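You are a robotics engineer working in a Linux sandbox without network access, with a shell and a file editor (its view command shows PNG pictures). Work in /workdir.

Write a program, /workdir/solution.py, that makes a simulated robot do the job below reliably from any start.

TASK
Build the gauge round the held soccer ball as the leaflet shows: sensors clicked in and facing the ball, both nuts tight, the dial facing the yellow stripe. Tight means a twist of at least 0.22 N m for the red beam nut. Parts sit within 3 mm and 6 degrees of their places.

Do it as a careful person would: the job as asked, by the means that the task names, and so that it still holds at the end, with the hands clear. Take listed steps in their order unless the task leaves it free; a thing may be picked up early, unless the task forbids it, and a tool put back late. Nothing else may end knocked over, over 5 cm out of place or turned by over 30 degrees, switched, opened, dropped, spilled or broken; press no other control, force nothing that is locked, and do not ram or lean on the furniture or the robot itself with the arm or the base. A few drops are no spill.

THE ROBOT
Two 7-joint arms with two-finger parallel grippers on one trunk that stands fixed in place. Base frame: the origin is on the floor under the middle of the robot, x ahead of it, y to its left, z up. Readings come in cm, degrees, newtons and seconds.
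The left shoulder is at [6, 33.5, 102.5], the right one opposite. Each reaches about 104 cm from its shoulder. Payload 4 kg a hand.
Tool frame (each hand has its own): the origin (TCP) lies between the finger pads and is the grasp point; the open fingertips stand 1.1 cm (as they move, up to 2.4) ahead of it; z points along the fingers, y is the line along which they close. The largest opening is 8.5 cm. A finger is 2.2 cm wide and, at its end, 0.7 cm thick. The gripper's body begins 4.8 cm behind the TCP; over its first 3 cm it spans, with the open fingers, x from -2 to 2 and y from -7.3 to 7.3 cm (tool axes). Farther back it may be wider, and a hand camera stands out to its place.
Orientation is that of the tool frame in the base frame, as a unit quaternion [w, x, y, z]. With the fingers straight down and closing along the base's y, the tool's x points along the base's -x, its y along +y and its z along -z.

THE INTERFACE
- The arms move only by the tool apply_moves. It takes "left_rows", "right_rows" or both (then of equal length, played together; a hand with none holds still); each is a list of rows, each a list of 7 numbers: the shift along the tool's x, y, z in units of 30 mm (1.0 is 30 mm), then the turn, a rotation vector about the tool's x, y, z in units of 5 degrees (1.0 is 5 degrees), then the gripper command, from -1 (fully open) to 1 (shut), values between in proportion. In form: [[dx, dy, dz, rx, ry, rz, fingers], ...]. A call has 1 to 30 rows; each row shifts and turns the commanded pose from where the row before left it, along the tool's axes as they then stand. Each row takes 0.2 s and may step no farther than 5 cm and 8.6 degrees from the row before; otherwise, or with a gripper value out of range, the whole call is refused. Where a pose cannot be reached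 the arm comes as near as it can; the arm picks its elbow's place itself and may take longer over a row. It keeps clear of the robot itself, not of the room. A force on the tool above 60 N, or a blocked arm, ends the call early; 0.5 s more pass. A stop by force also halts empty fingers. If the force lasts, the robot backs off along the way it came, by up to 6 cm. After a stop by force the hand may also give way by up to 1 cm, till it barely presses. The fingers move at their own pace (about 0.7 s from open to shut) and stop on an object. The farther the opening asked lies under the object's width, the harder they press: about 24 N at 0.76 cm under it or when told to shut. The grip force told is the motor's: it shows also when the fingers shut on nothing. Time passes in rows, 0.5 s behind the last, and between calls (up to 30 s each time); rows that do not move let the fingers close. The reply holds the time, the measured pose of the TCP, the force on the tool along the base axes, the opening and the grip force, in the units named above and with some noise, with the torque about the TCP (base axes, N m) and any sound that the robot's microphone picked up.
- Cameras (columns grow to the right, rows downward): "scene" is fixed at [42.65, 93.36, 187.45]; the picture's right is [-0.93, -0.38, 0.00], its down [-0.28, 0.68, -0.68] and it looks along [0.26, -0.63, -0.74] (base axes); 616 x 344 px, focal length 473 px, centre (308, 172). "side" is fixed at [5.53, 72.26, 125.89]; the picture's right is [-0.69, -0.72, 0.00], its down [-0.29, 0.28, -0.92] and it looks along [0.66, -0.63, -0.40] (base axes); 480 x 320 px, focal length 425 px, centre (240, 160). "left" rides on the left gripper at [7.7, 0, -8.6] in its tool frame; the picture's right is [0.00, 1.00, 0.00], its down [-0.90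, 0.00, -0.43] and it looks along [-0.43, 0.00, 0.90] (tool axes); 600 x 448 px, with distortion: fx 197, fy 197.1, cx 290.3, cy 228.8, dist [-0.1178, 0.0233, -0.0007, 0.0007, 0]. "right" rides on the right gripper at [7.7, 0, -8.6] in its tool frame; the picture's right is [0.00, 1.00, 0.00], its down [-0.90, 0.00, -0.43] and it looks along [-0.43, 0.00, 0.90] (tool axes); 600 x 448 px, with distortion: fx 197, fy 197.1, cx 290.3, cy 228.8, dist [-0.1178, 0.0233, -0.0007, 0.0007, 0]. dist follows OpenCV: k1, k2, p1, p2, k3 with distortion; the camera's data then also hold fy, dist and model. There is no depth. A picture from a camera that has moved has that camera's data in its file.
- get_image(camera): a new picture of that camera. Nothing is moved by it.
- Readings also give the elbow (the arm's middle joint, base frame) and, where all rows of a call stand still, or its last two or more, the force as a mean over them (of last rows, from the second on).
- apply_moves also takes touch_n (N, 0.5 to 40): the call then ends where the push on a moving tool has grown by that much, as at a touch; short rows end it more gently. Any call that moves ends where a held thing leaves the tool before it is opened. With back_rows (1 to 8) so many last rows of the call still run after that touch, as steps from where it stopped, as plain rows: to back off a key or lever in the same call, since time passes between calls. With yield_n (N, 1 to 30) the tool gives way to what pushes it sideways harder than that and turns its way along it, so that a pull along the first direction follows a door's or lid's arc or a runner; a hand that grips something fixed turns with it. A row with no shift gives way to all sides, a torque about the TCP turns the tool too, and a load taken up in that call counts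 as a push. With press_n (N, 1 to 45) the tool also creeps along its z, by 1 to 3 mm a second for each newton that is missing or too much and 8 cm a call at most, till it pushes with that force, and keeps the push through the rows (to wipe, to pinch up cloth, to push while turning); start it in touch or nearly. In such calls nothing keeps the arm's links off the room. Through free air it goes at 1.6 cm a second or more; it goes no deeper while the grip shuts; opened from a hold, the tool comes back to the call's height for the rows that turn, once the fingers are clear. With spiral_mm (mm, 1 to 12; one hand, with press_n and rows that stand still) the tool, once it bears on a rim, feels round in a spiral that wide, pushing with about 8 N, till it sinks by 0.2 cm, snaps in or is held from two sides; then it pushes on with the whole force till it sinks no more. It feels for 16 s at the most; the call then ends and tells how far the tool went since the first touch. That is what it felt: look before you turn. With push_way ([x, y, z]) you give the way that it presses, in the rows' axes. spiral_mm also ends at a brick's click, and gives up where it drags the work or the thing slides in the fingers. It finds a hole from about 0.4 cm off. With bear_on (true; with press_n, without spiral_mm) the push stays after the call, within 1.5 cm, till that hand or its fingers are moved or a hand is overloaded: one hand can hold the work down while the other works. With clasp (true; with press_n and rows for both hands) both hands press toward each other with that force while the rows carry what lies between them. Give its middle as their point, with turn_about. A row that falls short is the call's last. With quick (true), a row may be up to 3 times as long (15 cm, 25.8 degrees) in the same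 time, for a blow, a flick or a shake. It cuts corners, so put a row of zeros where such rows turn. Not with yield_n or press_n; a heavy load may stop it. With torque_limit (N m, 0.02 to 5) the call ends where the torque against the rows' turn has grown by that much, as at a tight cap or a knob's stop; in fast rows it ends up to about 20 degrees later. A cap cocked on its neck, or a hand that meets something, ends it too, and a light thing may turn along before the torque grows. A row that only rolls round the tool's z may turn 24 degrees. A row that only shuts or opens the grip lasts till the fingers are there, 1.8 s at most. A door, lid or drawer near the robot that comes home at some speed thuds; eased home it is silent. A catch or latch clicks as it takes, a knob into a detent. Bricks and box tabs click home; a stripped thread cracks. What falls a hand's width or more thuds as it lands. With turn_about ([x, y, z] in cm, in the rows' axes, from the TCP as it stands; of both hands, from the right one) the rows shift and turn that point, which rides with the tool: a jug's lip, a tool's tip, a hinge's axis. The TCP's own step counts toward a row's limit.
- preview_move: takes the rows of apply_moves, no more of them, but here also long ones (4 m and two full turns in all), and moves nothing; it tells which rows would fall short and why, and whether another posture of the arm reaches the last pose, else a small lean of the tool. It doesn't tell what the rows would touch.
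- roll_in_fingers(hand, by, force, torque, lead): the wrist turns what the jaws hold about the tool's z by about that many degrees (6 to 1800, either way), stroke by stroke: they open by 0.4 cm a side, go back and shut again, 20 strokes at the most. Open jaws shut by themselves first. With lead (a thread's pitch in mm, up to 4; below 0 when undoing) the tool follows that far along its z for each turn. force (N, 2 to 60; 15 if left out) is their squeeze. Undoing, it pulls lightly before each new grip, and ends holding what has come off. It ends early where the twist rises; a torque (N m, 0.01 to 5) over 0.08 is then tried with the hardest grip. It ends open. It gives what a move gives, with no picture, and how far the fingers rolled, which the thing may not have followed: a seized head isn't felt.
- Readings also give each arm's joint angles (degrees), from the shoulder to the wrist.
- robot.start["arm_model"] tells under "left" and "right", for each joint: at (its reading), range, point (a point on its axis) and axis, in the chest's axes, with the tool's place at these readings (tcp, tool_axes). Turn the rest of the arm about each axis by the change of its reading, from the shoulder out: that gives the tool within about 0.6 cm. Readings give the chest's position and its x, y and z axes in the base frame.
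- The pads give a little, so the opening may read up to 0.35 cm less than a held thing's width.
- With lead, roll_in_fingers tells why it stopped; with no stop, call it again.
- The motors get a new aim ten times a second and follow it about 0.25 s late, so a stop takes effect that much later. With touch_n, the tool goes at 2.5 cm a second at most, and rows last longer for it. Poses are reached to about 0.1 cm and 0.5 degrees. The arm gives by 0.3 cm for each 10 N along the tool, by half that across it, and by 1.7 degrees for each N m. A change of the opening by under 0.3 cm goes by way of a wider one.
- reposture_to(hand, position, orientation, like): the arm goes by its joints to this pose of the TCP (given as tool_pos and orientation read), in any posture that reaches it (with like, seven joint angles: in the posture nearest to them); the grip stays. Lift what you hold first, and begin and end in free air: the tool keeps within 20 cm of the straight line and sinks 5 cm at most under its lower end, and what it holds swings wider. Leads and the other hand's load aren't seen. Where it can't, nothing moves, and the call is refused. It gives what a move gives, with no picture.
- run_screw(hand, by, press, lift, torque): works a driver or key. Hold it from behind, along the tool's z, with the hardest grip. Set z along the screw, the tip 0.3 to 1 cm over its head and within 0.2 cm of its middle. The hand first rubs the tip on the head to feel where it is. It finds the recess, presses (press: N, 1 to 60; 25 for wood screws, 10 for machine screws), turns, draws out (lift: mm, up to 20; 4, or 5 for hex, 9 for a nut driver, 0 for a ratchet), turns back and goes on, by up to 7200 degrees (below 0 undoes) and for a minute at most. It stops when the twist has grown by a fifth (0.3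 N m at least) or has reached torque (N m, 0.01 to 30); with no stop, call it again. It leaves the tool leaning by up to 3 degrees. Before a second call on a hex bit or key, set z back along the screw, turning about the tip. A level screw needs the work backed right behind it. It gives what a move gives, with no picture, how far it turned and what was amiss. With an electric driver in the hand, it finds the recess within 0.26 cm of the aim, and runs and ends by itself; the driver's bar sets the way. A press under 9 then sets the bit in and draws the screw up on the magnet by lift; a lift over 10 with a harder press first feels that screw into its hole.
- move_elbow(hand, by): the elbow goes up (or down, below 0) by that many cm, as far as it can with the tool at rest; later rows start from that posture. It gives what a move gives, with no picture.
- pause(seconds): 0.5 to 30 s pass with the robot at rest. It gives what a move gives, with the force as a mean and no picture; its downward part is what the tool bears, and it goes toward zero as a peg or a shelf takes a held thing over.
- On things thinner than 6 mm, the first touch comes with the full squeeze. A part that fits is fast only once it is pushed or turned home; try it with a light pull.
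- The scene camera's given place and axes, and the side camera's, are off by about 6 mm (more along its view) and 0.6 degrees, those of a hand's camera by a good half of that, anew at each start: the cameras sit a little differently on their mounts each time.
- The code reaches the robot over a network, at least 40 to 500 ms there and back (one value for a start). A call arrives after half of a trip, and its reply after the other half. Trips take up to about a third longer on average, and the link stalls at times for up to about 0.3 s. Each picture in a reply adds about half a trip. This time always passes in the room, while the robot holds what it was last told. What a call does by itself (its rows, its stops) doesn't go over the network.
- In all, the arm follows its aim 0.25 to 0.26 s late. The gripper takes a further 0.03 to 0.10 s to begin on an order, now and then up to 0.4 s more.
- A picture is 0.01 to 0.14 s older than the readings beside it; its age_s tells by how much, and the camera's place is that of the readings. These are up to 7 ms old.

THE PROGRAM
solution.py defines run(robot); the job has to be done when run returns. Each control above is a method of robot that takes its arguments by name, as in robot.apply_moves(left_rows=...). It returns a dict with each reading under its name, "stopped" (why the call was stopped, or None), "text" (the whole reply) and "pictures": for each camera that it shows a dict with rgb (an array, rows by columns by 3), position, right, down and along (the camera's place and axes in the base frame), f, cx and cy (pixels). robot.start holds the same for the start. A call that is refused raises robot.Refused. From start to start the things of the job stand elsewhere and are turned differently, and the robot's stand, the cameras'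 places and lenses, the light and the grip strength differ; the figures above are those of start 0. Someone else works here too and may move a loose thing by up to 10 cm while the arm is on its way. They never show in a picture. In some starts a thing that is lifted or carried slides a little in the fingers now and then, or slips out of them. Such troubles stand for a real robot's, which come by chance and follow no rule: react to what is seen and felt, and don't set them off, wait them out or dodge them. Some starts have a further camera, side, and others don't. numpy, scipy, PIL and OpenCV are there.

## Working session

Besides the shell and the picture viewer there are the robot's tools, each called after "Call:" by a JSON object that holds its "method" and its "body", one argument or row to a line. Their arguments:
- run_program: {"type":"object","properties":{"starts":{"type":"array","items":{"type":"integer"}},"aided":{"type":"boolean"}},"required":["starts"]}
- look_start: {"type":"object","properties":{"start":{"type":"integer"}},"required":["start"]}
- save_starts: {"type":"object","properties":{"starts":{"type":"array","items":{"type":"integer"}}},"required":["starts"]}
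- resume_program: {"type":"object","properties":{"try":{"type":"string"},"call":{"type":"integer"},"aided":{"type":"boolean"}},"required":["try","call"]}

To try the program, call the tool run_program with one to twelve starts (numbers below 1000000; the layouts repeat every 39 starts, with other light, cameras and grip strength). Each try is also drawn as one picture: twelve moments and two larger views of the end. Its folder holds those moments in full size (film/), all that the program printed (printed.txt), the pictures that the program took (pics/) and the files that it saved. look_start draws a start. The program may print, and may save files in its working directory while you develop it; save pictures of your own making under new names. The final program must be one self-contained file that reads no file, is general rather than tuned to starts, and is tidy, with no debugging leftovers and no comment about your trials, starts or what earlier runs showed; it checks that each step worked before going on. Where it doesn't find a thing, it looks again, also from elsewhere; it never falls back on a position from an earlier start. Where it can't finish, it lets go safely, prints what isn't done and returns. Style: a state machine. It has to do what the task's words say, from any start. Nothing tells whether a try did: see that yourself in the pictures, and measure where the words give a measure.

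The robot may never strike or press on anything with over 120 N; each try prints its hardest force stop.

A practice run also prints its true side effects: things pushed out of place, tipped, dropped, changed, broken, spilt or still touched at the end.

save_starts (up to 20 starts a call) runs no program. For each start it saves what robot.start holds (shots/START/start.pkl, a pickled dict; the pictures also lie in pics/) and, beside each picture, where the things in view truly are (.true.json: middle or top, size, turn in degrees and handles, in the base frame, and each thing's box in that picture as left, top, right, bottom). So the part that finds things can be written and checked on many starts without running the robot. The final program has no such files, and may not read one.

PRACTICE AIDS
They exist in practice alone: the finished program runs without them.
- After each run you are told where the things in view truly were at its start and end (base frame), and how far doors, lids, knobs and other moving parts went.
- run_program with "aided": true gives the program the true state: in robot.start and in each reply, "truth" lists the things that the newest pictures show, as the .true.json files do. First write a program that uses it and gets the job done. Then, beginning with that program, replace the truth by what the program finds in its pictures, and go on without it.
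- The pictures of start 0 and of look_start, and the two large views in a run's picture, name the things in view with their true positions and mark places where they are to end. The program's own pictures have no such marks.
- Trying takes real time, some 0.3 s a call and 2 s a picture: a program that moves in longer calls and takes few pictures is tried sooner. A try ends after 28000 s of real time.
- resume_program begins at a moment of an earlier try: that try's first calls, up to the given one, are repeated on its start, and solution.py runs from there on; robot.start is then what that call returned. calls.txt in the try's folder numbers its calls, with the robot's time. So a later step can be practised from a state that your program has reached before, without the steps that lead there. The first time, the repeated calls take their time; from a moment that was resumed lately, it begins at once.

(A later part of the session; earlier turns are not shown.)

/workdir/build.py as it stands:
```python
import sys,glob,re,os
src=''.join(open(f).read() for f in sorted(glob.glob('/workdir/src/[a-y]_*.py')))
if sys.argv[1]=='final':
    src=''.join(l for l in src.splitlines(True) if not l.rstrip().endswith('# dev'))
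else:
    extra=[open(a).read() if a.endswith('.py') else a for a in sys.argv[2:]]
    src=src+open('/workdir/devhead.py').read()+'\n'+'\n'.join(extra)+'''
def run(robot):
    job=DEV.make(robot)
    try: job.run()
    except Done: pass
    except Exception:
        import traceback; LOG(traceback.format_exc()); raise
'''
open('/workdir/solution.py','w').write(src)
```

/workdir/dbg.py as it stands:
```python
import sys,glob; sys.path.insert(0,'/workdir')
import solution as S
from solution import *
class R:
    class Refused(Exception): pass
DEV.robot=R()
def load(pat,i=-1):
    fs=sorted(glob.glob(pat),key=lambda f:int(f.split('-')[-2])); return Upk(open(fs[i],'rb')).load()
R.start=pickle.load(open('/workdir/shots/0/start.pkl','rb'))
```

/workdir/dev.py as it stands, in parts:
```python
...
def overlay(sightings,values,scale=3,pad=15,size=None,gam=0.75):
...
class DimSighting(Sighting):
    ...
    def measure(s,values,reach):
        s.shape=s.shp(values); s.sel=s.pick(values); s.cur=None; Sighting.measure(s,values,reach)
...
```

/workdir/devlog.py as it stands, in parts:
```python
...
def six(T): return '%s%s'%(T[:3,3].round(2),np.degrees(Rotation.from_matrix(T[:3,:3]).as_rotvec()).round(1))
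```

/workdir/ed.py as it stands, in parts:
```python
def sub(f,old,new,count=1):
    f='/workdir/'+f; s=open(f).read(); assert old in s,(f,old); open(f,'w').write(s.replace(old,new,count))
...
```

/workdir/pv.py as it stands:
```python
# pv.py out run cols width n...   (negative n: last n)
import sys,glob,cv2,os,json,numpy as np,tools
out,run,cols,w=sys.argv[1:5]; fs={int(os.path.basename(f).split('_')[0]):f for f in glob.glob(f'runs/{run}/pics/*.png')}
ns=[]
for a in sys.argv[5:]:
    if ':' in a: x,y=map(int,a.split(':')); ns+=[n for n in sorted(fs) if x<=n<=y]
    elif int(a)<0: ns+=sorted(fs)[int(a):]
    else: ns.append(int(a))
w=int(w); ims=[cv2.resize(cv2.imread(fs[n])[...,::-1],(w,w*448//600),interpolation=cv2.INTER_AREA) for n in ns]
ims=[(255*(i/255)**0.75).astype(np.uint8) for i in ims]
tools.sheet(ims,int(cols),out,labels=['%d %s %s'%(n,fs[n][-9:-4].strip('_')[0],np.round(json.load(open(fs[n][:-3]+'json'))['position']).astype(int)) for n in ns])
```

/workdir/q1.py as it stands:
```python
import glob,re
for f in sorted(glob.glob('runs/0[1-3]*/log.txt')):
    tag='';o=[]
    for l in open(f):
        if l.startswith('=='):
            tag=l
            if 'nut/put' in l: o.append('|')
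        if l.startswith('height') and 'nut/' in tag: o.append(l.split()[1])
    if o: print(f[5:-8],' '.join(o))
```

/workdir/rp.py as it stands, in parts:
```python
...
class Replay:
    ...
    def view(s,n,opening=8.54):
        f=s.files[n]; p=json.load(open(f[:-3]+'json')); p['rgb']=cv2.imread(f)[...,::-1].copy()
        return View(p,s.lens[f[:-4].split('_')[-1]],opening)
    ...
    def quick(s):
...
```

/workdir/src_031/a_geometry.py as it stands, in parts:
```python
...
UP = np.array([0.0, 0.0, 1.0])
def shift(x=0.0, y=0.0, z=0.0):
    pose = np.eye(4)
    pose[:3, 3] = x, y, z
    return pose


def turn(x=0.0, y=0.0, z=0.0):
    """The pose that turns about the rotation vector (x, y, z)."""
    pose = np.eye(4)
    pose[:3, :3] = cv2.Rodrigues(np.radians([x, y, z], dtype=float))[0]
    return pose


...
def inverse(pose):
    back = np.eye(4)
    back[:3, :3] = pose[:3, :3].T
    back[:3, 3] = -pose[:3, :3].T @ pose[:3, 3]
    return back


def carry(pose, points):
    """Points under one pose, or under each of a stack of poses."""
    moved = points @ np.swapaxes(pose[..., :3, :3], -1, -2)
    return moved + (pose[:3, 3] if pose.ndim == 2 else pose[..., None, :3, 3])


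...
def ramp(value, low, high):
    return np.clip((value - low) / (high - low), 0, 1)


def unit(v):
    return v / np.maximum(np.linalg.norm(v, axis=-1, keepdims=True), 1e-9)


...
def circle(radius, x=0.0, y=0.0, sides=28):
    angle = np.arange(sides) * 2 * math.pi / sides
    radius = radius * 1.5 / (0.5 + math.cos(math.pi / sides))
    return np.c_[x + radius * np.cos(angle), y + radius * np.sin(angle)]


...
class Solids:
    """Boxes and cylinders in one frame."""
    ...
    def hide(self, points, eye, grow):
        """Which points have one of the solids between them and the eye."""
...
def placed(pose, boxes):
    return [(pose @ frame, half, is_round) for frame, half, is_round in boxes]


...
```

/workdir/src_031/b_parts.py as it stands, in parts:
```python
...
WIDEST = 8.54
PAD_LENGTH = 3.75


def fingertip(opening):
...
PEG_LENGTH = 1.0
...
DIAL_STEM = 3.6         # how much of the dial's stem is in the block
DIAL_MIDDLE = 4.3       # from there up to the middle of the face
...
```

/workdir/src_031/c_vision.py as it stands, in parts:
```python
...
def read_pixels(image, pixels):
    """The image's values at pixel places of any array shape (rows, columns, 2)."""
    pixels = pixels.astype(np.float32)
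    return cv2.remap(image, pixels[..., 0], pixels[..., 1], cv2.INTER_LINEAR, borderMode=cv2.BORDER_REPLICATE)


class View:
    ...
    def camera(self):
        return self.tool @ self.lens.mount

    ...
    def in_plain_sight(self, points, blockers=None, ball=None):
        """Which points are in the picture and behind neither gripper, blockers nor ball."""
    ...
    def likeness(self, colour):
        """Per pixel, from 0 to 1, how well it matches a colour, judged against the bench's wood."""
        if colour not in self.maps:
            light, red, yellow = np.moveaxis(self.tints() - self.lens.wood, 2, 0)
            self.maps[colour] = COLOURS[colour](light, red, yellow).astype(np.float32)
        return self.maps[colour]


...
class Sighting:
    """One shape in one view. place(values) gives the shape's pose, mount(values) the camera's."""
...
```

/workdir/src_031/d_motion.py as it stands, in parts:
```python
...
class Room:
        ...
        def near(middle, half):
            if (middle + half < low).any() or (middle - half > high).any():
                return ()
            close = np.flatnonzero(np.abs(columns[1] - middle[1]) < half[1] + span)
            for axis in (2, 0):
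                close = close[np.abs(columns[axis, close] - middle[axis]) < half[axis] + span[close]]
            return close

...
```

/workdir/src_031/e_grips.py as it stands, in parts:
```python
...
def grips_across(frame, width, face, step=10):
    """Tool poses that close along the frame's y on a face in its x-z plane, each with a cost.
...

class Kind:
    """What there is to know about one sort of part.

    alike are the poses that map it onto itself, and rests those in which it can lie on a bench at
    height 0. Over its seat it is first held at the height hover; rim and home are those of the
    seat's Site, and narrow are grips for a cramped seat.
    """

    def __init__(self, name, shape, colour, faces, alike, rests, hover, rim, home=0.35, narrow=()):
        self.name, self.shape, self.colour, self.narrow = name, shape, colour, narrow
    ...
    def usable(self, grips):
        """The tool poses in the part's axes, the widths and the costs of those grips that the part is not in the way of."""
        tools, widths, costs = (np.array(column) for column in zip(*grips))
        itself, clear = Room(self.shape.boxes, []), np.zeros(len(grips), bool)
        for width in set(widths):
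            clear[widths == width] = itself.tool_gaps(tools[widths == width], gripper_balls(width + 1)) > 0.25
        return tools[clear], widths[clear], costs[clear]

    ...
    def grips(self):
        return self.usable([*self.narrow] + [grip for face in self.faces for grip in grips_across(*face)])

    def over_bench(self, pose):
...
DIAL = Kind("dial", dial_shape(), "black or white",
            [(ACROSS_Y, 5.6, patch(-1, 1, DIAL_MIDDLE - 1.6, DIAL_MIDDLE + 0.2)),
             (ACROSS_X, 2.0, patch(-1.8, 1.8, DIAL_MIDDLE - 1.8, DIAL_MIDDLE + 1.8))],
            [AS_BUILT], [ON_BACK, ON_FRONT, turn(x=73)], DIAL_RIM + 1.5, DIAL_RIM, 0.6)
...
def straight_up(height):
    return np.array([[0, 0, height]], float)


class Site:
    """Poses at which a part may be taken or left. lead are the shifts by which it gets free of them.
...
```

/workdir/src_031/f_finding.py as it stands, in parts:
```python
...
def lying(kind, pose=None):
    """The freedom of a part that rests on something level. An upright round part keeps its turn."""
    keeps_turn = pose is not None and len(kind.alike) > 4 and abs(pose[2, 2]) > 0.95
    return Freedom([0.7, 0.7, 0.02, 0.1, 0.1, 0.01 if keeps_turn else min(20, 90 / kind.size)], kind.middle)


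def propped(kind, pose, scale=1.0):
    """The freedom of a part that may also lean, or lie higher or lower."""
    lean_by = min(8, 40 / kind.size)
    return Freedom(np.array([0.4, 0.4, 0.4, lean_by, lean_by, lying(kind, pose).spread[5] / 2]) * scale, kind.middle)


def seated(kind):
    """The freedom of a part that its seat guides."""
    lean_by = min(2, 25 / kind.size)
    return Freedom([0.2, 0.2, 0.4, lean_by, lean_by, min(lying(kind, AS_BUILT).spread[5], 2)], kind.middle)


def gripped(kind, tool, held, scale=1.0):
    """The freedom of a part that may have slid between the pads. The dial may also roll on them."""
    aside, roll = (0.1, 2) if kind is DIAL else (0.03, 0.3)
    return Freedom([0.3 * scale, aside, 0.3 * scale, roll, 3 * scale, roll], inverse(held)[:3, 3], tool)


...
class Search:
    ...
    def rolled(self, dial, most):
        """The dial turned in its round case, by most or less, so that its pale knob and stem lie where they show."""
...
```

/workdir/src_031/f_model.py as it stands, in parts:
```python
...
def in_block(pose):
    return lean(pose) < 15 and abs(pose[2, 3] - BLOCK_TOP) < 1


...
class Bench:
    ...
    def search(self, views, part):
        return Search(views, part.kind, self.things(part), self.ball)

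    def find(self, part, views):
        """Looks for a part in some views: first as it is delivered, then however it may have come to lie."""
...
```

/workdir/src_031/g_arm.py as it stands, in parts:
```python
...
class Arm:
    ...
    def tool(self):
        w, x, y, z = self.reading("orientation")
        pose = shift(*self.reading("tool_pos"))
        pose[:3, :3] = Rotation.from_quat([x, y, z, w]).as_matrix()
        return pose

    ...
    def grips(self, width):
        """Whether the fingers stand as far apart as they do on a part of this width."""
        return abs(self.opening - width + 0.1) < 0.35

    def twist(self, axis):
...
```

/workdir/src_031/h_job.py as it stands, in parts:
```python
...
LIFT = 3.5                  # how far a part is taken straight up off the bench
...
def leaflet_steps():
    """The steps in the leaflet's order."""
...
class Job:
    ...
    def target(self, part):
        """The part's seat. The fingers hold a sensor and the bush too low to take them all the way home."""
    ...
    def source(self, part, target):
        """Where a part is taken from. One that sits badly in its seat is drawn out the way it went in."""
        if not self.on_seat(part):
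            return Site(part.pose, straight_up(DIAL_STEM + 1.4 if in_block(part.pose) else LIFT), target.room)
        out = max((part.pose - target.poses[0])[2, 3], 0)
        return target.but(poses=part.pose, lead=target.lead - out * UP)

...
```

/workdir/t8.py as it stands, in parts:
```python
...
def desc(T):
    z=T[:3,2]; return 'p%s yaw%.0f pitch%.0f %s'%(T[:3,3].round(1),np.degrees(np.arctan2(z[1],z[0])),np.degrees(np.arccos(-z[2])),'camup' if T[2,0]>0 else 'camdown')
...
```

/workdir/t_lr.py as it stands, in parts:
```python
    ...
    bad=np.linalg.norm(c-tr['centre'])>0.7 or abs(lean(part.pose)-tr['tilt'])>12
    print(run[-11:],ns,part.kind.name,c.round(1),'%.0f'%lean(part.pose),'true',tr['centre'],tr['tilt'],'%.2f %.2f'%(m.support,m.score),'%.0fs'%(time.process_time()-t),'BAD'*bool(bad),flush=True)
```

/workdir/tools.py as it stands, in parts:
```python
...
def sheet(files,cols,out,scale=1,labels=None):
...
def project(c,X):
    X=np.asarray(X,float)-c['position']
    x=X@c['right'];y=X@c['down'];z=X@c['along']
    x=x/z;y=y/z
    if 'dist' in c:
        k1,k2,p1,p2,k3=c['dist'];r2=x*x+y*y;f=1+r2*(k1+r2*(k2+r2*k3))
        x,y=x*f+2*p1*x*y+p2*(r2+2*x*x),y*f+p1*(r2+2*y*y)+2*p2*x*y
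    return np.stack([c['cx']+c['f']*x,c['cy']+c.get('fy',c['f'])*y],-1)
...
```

View /workdir/o.png

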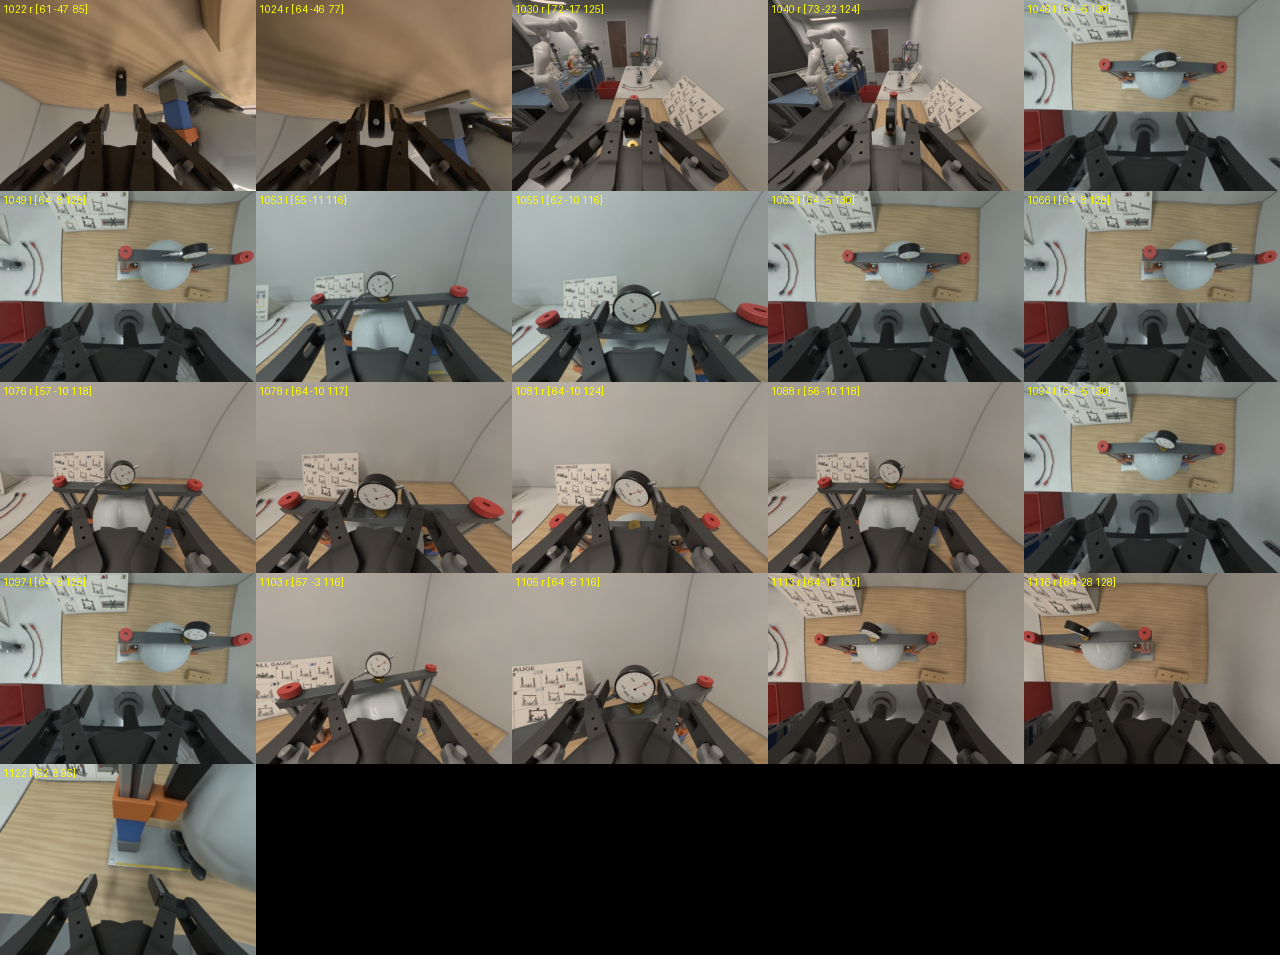

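View /workdir/runs/031_start116/film.png

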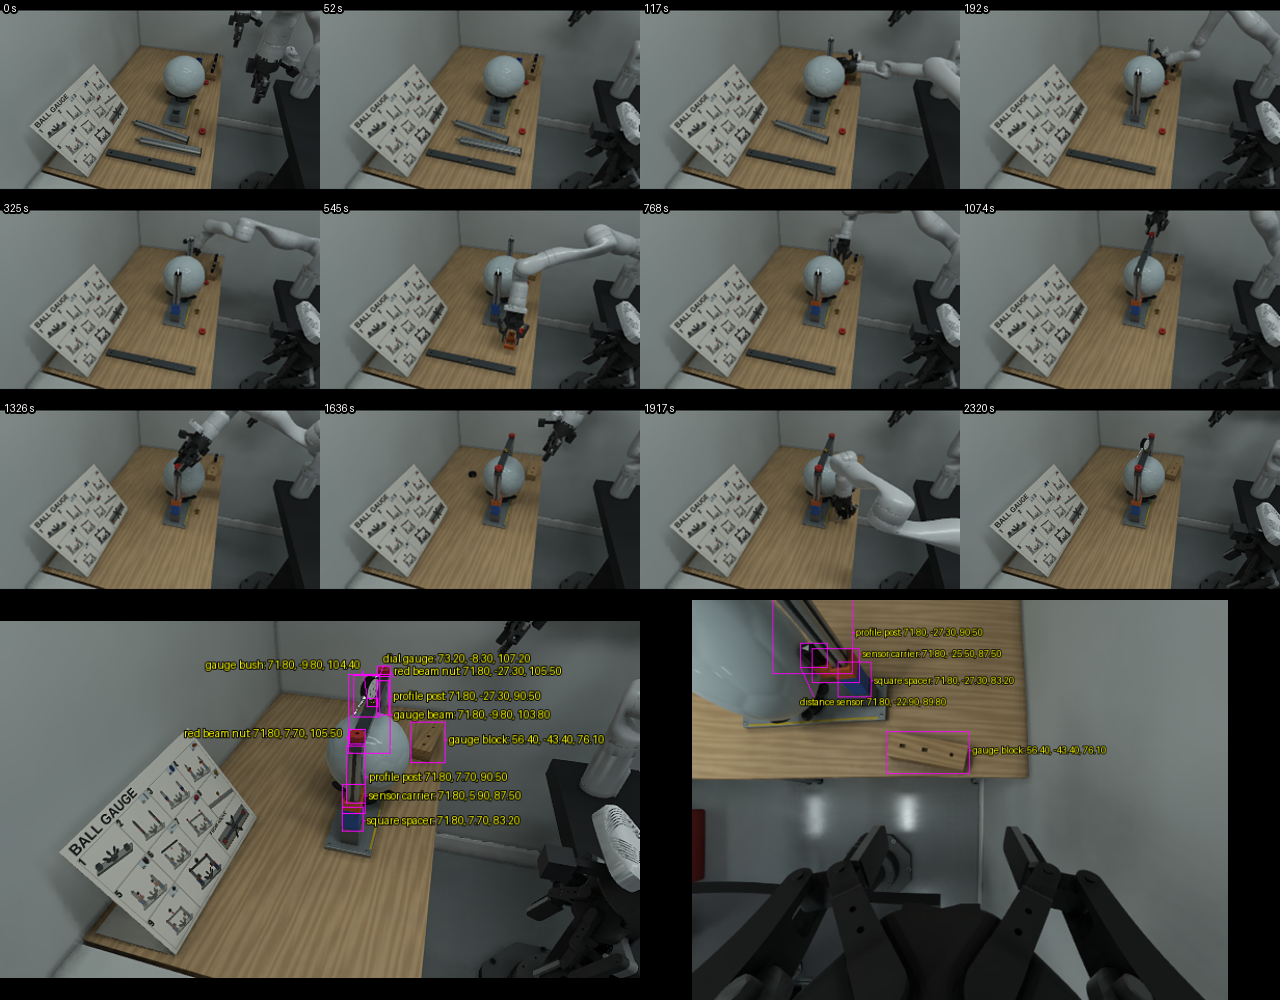

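```bash
cd /workdir; python3 pv.py o.png 031_start116 5 256 745:940; grep -n get_image runs/031_start116/calls.txt | awk '{print $1,$2}' | sed -n '94,112p' | tr '\n' ';'
```

```text
495:495 1048.5;499:499 1059.5;559:559 1258.5;566:566 1271.8;568:568 1276.1;571:571 1282.4;658:658 1506.8;665:665 1521.9;667:667 1526.1;671:671 1534.2;681:681 1547.3;687:687 1558.2;689:689 1562.7;695:695 1573.1;706:706 1615.8;709:709 1618.3;720:720 1637.8;723:723 1639.6;734:734 1677.3;
```

View /workdir/o.png

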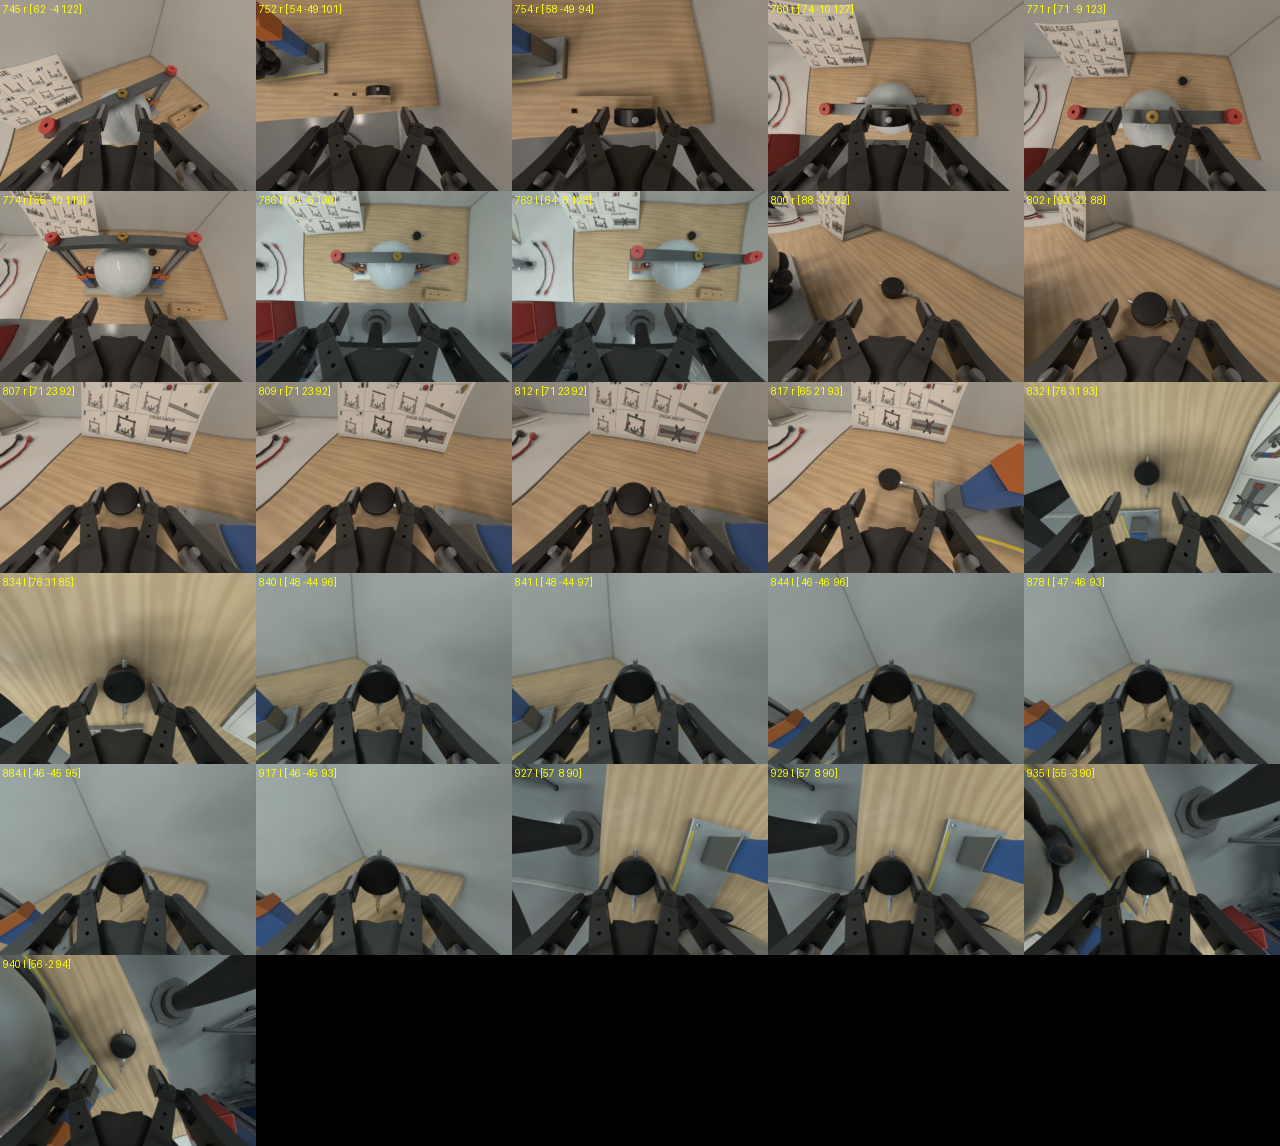

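```bash
cd /workdir; sed -n '687,707p' runs/031_start116/calls.txt | awk '{printf "%s %s %s; ",$1,$2,substr($4,1,3)}'; echo; python3 build.py dev; cat > t_q.py <<'E'
from rp import *
import tools
from dev import overlay
r=Replay('031_start116'); vs=r.quick(); b=r.bench
d=next(p for p in b.parts if p.kind is DIAL); b.find(d,vs)
v1,v2,v3=r.view(752,7.4),r.view(754,7.4),r.view(760,5.5)
m=b.search([v1,v2],d).near(d.pose,lying(DIAL)); print(six(m.pose),m.support,m.score); print(desc(v2.tool),desc(v3.tool))
held=inverse(v2.tool)@m.pose; print(six(held@shift(z=DIAL_MIDDLE)))
P=v3.tool@held; print(six(P),'base',six(b.base))
ims=[]
def sh(v,P):
    s=Sighting(v,DIAL.shape,lambda x:P); s.measure(None,2); ims.append(overlay([s],None,size=420,pad=30))
sh(v2,m.pose); sh(v3,P)
for sc in (1,3):
    m=b.search([v3],d).near(P,gripped(DIAL,v3.tool,held,sc)); print(six(m.pose),carry(m.pose,-3.6*UP),m.support,m.count,m.score)
sh(v3,m.pose)
v=r.view(771,7.4); seat=b.base@leaflet_steps()[-1].seat; m=b.search([v],d).near(seat,seated(DIAL)); print('inspect',m.support,m.count,m.score,desc(v.tool))
tools.sheet(ims,3,'o.png')
E
export OPENBLAS_NUM_THREADS=1; timeout 400 python3 t_q.py | cut -c1-200
```

```text
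687 1558.2 get; 688 1562.5 app; 689 1562.7 get; 690 1563.6 app; 691 1565.3 app; 692 1566.9 app; 693 1568.5 app; 694 1573.0 app; 695 1573.1 get; 696 1574.2 app; 697 1575.0 app; 698 1575.8 app; 699 1579.5 app; 700 1580.7 app; 701 1592.8 app; 702 1594.3 app; 703 1613.3 app; 704 1614.3 app; 705 1615.7 app; 706 1615.8 get; 707 1616.2 pre; 
calib [-0.251 -0.37   0.02  -0.004  0.    -0.415  0.339  0.465 -0.565 -0.143  0.228 -0.146  0.036  0.036  0.299 -0.108  0.416 -0.262] [0.807 0.826 0.976 0.988] [71.89 -9.72 75.22][-0.   0.  -0.1]
  found dial [ 56.4 -49.5  80.5] lean 0 yaw -5 sup 0.81 n 335 sc 0.74 
[ 56.38 -49.64  78.19][-1.1  0.1 -4.6] 0.6621621621621622 0.515529626996763
p[ 56.1 -49.2  82.4] yaw-5 pitch30 camup p[ 71.6  -9.8 115.2] yaw1 pitch30 camup
[0.36 0.33 0.12][173.1  -1.3  45.8]
[ 72.02 -10.21 111.02][-0.6 -0.2  0.7] base [71.89 -9.72 75.22][-0.   0.  -0.1]
[ 71.94 -10.37 110.73][-4.4  0.1  1.9] [ 71.943 -10.648 107.143] 0.6129032258064516 38 0.3216559258954866
[ 71.62 -10.4  110.07][-5.1  1.2  2. ] [ 71.55  -10.721 106.481] 0.5666666666666667 34 0.5164271954979215
inspect 0.65 39 0.37776844719281566 p[ 71.3  -8.6 111.1] yaw4 pitch42 camup
```

View /workdir/o.png

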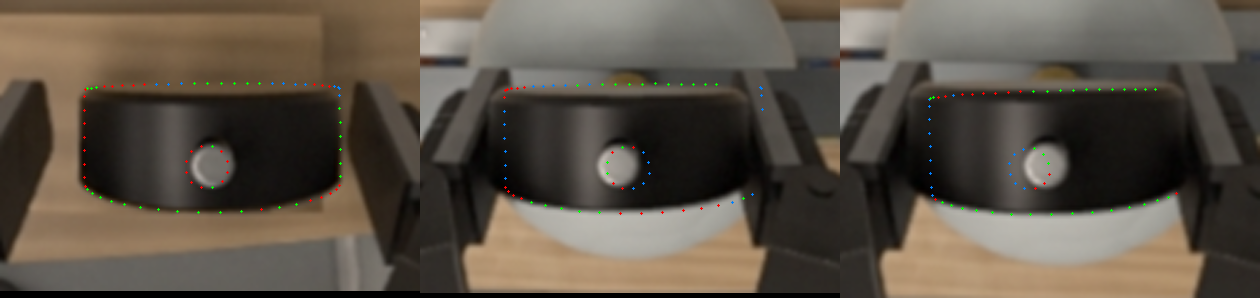

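```bash
cd /workdir; sed -i "s/'nut\//sys.argv[1]+'\//g; s/^import glob,re/import glob,re,sys/" q1.py; python3 q1.py dial | tail -40 | cut -c1-150; grep -h "match hold\|match wide" $(ls runs/02[0-6]*/log.txt runs/030*/log.txt) /dev/null > /dev/null; for f in runs/02[0-6]*/log.txt runs/030*/log.txt; do awk -v f=$f '/^== dial\/put/{p=1} /^plan/{pl=$0} /^== /&&!/dial\/put/{p=0} p&&/match/{split(pl,a,"->"); print substr(f,6,11), a[2], $0}' $f; done | sed 's/p\[[^]]*\]//; s/  */ /g' | cut -c1-190
```

```text
019_start0 | -0.82
020_start12 | 0.02
020_start14 | | 1.14 0.13
020_start15 |
020_start8 | 0.05
020_start9 | 0.03
021_start16 | 0.07
021_start17 | 0.10
021_start21 | 0.01
021_start22 | -0.02
021_start23 | 4.54 4.55 4.55 4.54 4.56 4.57 4.55 3.55 3.48 3.49 3.48 1.36 1.36 0.22
025_start18 | 3.99 -0.47
025_start19 | 4.28 0.32
025_start20 | 4.54 0.12
025_start23 | 0.07
025_start25 | -0.02
025_start26 | 4.33 4.34 4.35 4.30 4.35 4.32 4.36 4.34 1.03 1.02 -0.09
025_start28 | 0.06
026_start32 | 0.05
030_start34 | | | -0.02
030_start35 | 0.18 | -0.01
030_start40 | 0.15 | 3.62 3.63 0.01 | 0.17
030_start48 | 0.01 | -0.01 | | -0.00
020_start12 yaw-0 pitch30 camup 7.40 match hold [-0.17 0.01 0.14][-0. 0.4 0. ] sup 0.61 n 46 sc 0.25 ERR [ 0.04 -0.26 -0.14] tilt 2/0 prior [ 0.1 -0.25 0.06]
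020_start12 yaw-0 pitch30 camup 7.40 match hold [-0.93 0.02 0.81][ 0.4 -1.6 -0.3] sup 0.56 n 40 sc 0.40 ERR [-0.39 -0.25 -1.12] tilt 2/2 prior [ 0.1 -0.25 0.06]
020_start14 yaw-0 pitch40 camup 7.40 match hold [-0.6 0.05 1.08][-0.2 11.7 0. ] sup 0.54 n 34 sc 0.51 ERR [ 0.76 -0.27 -0.9 ] tilt 3/11 prior [-0. -0.22 0.15]
020_start14 yaw-0 pitch40 camup 7.40 match hold [-0.01 0. 0.04][-0. -0.1 0. ] sup 0.51 n 32 sc 0.40 ERR [ 0.62 -0.23 -1.05] tilt 12/0 prior [ 0.62 -0.22 -1.01]
020_start14 yaw-0 pitch40 camup 7.40 match hold [-0.28 0. 0.32][-0. 1.1 0. ] sup 0.52 n 34 sc 0.43 ERR [ 0.59 -0.22 -1.41] tilt 12/1 prior [ 0.62 -0.22 -1.01]
020_start8/ yaw-0 pitch30 camup 7.40 match hold [-0.02 0.01 0.09][-0.1 1. 0.1] sup 0.79 n 53 sc 0.32 ERR [-0.07 0.01 -0.11] tilt 1/1 prior [-0.15 0.02 -0.03]
020_start9/ yaw-0 pitch30 camup 7.40 match hold [-0.15 0. 0.01][-0. 0.5 0. ] sup 0.70 n 47 sc 0.30 ERR [-0.08 -0.23 0.04] tilt 2/0 prior [ 0.02 -0.23 0.12]
021_start16 yaw-0 pitch30 camup 7.40 match hold [-0.02 0.01 0.12][-0.1 1. -0.1] sup 0.79 n 49 sc 0.41 ERR [-0.1 0.02 0.01] tilt 1/1 prior [-0.18 0.04 0.12]
021_start17 yaw-0 pitch30 camup 7.40 match hold [-0.13 0.04 -0.07][ 1.5 -0.8 0.3] sup 0.89 n 54 sc 0.37 ERR [ 0.1 -0.09 0.16] tilt 3/2 prior [ 0.27 -0.1 0.17]
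021_start21 yaw-0 pitch30 camup 7.40 match hold [-0.11 -0. -0.07][ 0.8 -0. 0.8] sup 0.79 n 49 sc 0.40 ERR [0.07 0. 0.16] tilt 2/1 prior [ 0.2 -0.04 0.16]
021_start22 yaw-0 pitch30 camup 7.40 match hold [-0.06 0.03 0.09][ 0.3 0.7 -0.5] sup 0.79 n 49 sc 0.40 ERR [-0.09 0.1 0. ] tilt 0/1 prior [-0.11 0.13 0.11]
021_start23 yaw-0 pitch30 camup 7.40 match hold [-0.13 0.01 0.11][0.6 0.5 0. ] sup 0.80 n 45 sc 0.31 ERR [ 0.02 -0.47 -0.01] tilt 8/1 prior [ 0.07 -0.49 0.15]
025_start18 yaw0 pitch30 camup 7.40 match hold [-0.33 0.03 0.43][ 0.1 -1.3 -0.6] sup 0.85 n 50 sc 0.55 ERR [-0.36 -0.11 -0.39] tilt 1/1 prior [-0.24 -0.07 0.15]
025_start19 yaw-0 pitch30 camup 7.40 match hold [-0.11 -0.01 0.17][ 0.3 -3.4 0. ] sup 0.66 n 41 sc 0.57 ERR [-0.56 -0.05 -0.14] tilt 2/4 prior [-0.42 -0.07 0.08]
025_start20 yaw-0 pitch40 camup 7.40 match hold [-0.11 0.08 0. ][0.8 0.2 0.2] sup 0.87 n 53 sc 0.40 ERR [ 0.16 -0.14 0.02] tilt 2/1 prior [ 0.23 -0.08 0.09]
025_start23 yaw-0 pitch40 camup 7.40 match hold [-0.12 0.07 0.06][0.1 0.5 0.3] sup 0.86 n 51 sc 0.43 ERR [ 0.01 -0.27 0.01] tilt 2/1 prior [ 0.05 -0.22 0.13]
025_start25 yaw-0 pitch40 camup 7.40 match hold [0.06 0.02 0.09][-1. 0.6 -1. ] sup 0.79 n 48 sc 0.40 ERR [-0.16 -0.04 -0.04] tilt 1/2 prior [-0.28 0.02 -0.02]
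025_start26 yaw0 pitch30 camup 7.40 match hold [-0.04 0.02 0.12][-3.4 0.6 -1.7] sup 0.75 n 48 sc 0.33 ERR [-0.11 -0.17 -0.06] tilt 1/4 prior [-0.15 -0.02 0.05]
025_start28 yaw0 pitch40 camup 7.40 match hold [ 0.03 -0.02 0.01][0.3 0.5 0.7] sup 0.77 n 48 sc 0.54 ERR [ 0.01 -0.11 0.08] tilt 1/1 prior [-0.04 -0.14 0.07]
026_start32 yaw-0 pitch40 camup 7.40 match hold [ 0.01 0.02 -0.01][-1.5 1.7 -2.3] sup 0.75 n 46 sc 0.39 ERR [0.01 0.08 0.02] tilt 2/3 prior [-0.04 0.18 -0.01]
030_start34 yaw-0 pitch80 camup 7.40 match hold [-0.11 0.07 0.01][-2.1 -0.3 -9.5] sup 0.80 n 91 sc 0.39 ERR [-0.05 -0.46 -0.05] tilt 4/10 prior [-0.03 -0.11 0.05]
030_start34 yaw-0 pitch80 camup 7.40 match hold [ 0.03 -0.07 -0.03][ 2.5 0.4 13.6] sup 0.85 n 97 sc 0.39 ERR [-0.06 0.05 -0.01] tilt 14/14 prior [-0.05 -0.43 -0.1 ]
030_start34 yaw-0 pitch80 camup 7.40 match hold [-0.02 0. 0.02][-0.1 -0.4 0. ] sup 0.85 n 97 sc 0.43 ERR [-0.02 -0. -0. ] tilt 0/0 prior [-0.03 0. 0.03]
030_start35 yaw30 pitch50 camup 7.60 match hold [0.19 0.1 0.06][-1.3 -1.2 -0.8] sup 1.00 n 103 sc 0.67 ERR [-0.2 -0.22 0.05] tilt 90/90 prior [-0.4 -0.17 -0.02]
030_start35 yaw-0 pitch90 camup 7.40 match hold [-0.07 -0.06 -0.06][-0.2 0.3 4.9] sup 0.88 n 99 sc 0.42 ERR [-0.1 -0.13 -0.07] tilt 5/5 prior [-0.04 -0.3 -0.01]
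030_start40 yaw30 pitch40 camup 7.90 match hold [ 0.06 -0.2 -0.14][2.3 0.2 0.6] sup 0.97 n 37 sc 0.56 ERR [-0.07 0.08 0.02] tilt 90/88 prior [ 0.06 -0.16 -0.06]
030_start40 yaw-32 pitch70 camup 7.40 match hold [-0.16 0. 0.01][-0. 2.7 -0.4] sup 0.78 n 62 sc 0.66 ERR [0.06 0.14 0.03] tilt 0/2 prior [0.03 0.17 0.09]
030_start40 yaw-0 pitch20 camup 7.40 match hold [ 0.17 -0. -0.07][0.6 2.1 0.5] sup 0.77 n 62 sc 0.48 ERR [-0.07 0.15 0.2 ] tilt 4/3 prior [-0.29 0.12 0.05]
030_start48 yaw-120 pitch0 camdown 7.30 match hold [ 0.09 -0.03 -0.05][ 0.8 -4.1 -0.4] sup 0.76 n 44 sc 0.48 ERR [ 0.01 -0.1 -0.08] tilt 85/86 prior [ 0.07 -0.11 -0.03]
030_start48 yaw22 pitch60 camdown 7.40 match hold [ 0.01 -0. -0.07][ 1. -0.4 -1.2] sup 0.93 n 38 sc 0.56 ERR [-0.06 -0.07 -0.01] tilt 0/1 prior [-0.03 0.01 -0.05]
030_start48 yaw0 pitch30 camup 7.40 match hold [-0.21 0.09 -0.13][18.3 1.9 10.2] sup 0.48 n 31 sc 0.35 ERR [0.67 0.63 2.02] tilt 12/21 prior [0.85 0.01 1.87]
030_start48 yaw0 pitch30 camup 7.40 match wide hold [-1.18 -0.03 1.33][ -2.5 -10.2 -1.7] sup 0.77 n 47 sc 0.43 ERR [ 0.14 -0.08 0.08] tilt 12/11 prior [0.85 0.01 1.87]
030_start48 yaw0 pitch30 camup 7.40 match hold [ 0.06 -0.01 -0.05][-0.1 1. -0.3] sup 0.73 n 43 sc 0.48 ERR [ 0.11 -0.19 0.14] tilt 1/1 prior [ 0.04 -0.17 0.05]
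```

```bash
cd /workdir; cat > e1.py <<'E'
from ed import *
sub('src/b_parts.py','''PAD_LENGTH = 3.75
''','''PAD_LENGTH = 3.75
HAND_CAMERA = np.array([[7.7, 0, -8.6]])
''')
sub('src/e_grips.py','''        return self.usable([*self.narrow] + [grip for face in self.faces for grip in grips_across(*face)])
''','''        tools, widths, costs = self.usable([*self.narrow] + [grip for face in self.faces for grip in grips_across(*face)])
        return tools, widths, costs + blindness(tools) * (self is DIAL)
''')
sub('src/e_grips.py','''class Kind:
''','''def blindness(tools):
    """The cost of grips from which the camera sees the dial's back or only its rim, and so less of how its stem points."""
    slant = unit(carry(tools, HAND_CAMERA)[:, 0] - DIAL_MIDDLE * UP)[:, 0]
    return 5 * ramp(np.abs(slant), 0.6, 0.3) + 1.5 * (slant > 0)


class Kind:
''')
sub('src/e_grips.py','DIAL_MIDDLE - 1.6, DIAL_MIDDLE + 0.2','DIAL_MIDDLE - 2, DIAL_MIDDLE + 0.2')
sub('src/h_job.py','''            return Site(part.pose, straight_up(DIAL_STEM + 1.4 if in_block(part.pose) else LIFT), target.room)
''','''            depth = (DIAL_STEM if part.kind is DIAL else PEG_LENGTH + 0.5) * in_block(part.pose)
            return Site(part.pose, straight_up(depth + LIFT), target.room)
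''')
sub('src/g_arm.py','''        """Whether the fingers stand as far apart as they do on a part of this width."""
        return abs(self.opening - width + 0.1) < 0.35
''','''        """Whether the fingers stand as far apart as they do on a part of this width. The round dial may have slid a little."""
        return abs(self.opening - width + 0.1) < (0.18 * width if self.load and self.load.kind is DIAL else 0.35)
''')
E
python3 e1.py; python3 build.py dev; cat > t_q.py <<'E'
from rp import *
import tools
from dev import overlay
r=Replay('031_start116'); vs=r.quick(); b=r.bench
d=next(p for p in b.parts if p.kind is DIAL); b.find(d,vs); hole=d.hole
for s in leaflet_steps()[:-1]:
    p=next(p for p in b.parts if p.kind is s.kind and p.pose is None); p.pose=b.base@s.seat
seat=b.base@leaflet_steps()[-1].seat
ims=[]
def mark(v,pts,c,rad=70):
    x,y=v.project(np.array([c]))[0][0].astype(int); im=cv2.resize((255*(v.smooth[y-rad:y+rad,x-rad:x+rad]/255)**.7).astype(np.uint8),(320,320),interpolation=cv2.INTER_CUBIC)
    for q in (v.project(np.array(pts))[0]-[x-rad,y-rad]+.5)*160/rad: cv2.circle(im,(int(q[0]),int(q[1])),2,(255,0,0),-1)
    ims.append(im)
for n in (841,878,917,963): mark(r.view(n,5.5),[hole[:3,3]],hole[:3,3],50)
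def sc(s,dial):
    poses = np.array([dial @ shift(z=DIAL_MIDDLE) @ turn(x=roll) @ shift(z=-DIAL_MIDDLE) for roll in np.arange(-180,180, 0.5)])
    heights, across = (-3, -2, -1, 0.5, DIAL_MIDDLE + 3.5, DIAL_MIDDLE + 3.85), (-0.75, -0.25, 0, 0.25, 0.75)
    points = carry(poses, np.array([[0, y, z] for z in heights for y in across])).reshape(-1, 3)
    case, scores = Solids(placed(dial, DIAL.shape.boxes[:1])), np.zeros(len(poses))
    for view in s.views:
        seen = view.in_plain_sight(points, s.blockers, s.ball) & ~case.hide(points, view.camera[:3, 3], 0.0)
        pale = read_pixels(view.likeness("pale"), view.project(points)[0][None]).reshape(len(poses), -1, len(across))
        scores += (pale @ [-0.5, 1 / 3, 1 / 3, 1 / 3, -0.5] * seen.reshape(pale.shape).all(2)).sum(1)
    return scores
for ns in ([1046,1049],[1053],[1076],[1088]):
    V=[r.view(n,7.4) for n in ns]; s=b.search(V,d); m=s.near(seat,propped(DIAL,seat)); k=sc(s,m.pose)
    print(ns,six(m.pose),'%.2f %.2f'%(m.support,m.score),k.reshape(24,-1).max(1).round(1))
    mark(V[0],carry(s.rolled(m.pose,180),np.array([[0,0,z] for z in (-3.6,0,4.3,8.1)])),carry(m.pose,4.3*UP),85)
tools.sheet(ims,4,'o.png')
E
export OPENBLAS_NUM_THREADS=1; timeout 400 python3 t_q.py | cut -c1-200
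```

```text
  found dial [ 56.4 -49.5  80.5] lean 0 yaw -5 sup 0.82 n 336 sc 0.75 
[1046, 1049] [ 71.97  -8.99 104.19][1.2 0.4 3.5] 0.74 0.51 [ 0.6  0.9  0.2  0.9  1.3  0.6  1.6  0.5  0.3 -0.1  0.   0.3  0.3  0.5  0.6  1.7  3.6  0.1  4.2  1.4  0.5  0.3  0.4  0.3]
[1053] [ 71.8   -8.59 104.16][6.6 0.7 3.4] 0.87 0.50 [-0.  -0.   0.6  0.6  1.  -0.   0.2  0.8  0.5 -0.  -0.  -0.   0.2  0.5  0.4  1.2  1.4  0.  -0.  -0.   0.8 -0.  -0.  -0. ]
[1076] [ 71.99  -9.22 104.11][-0.3  0.8  3.2] 0.75 0.41 [-0.  -0.   0.6  0.6  1.1  0.5  1.6  0.2  0.2  0.2 -0.  -0.  -0.  -0.   0.3  0.4  1.8  0.5  1.   1.   0.3  0.5 -0.  -0. ]
[1088] [ 73.01 -10.1  104.08][-3.  -5.4 -8.6] 0.62 0.44 [-0.  -0.  -0.   0.3  0.7  0.3  1.   0.4  0.3  0.2  0.2 -0.  -0.  -0.  -0.   0.3  0.9  0.6  0.3  0.9  0.2  0.4  0.4 -0. ]
```

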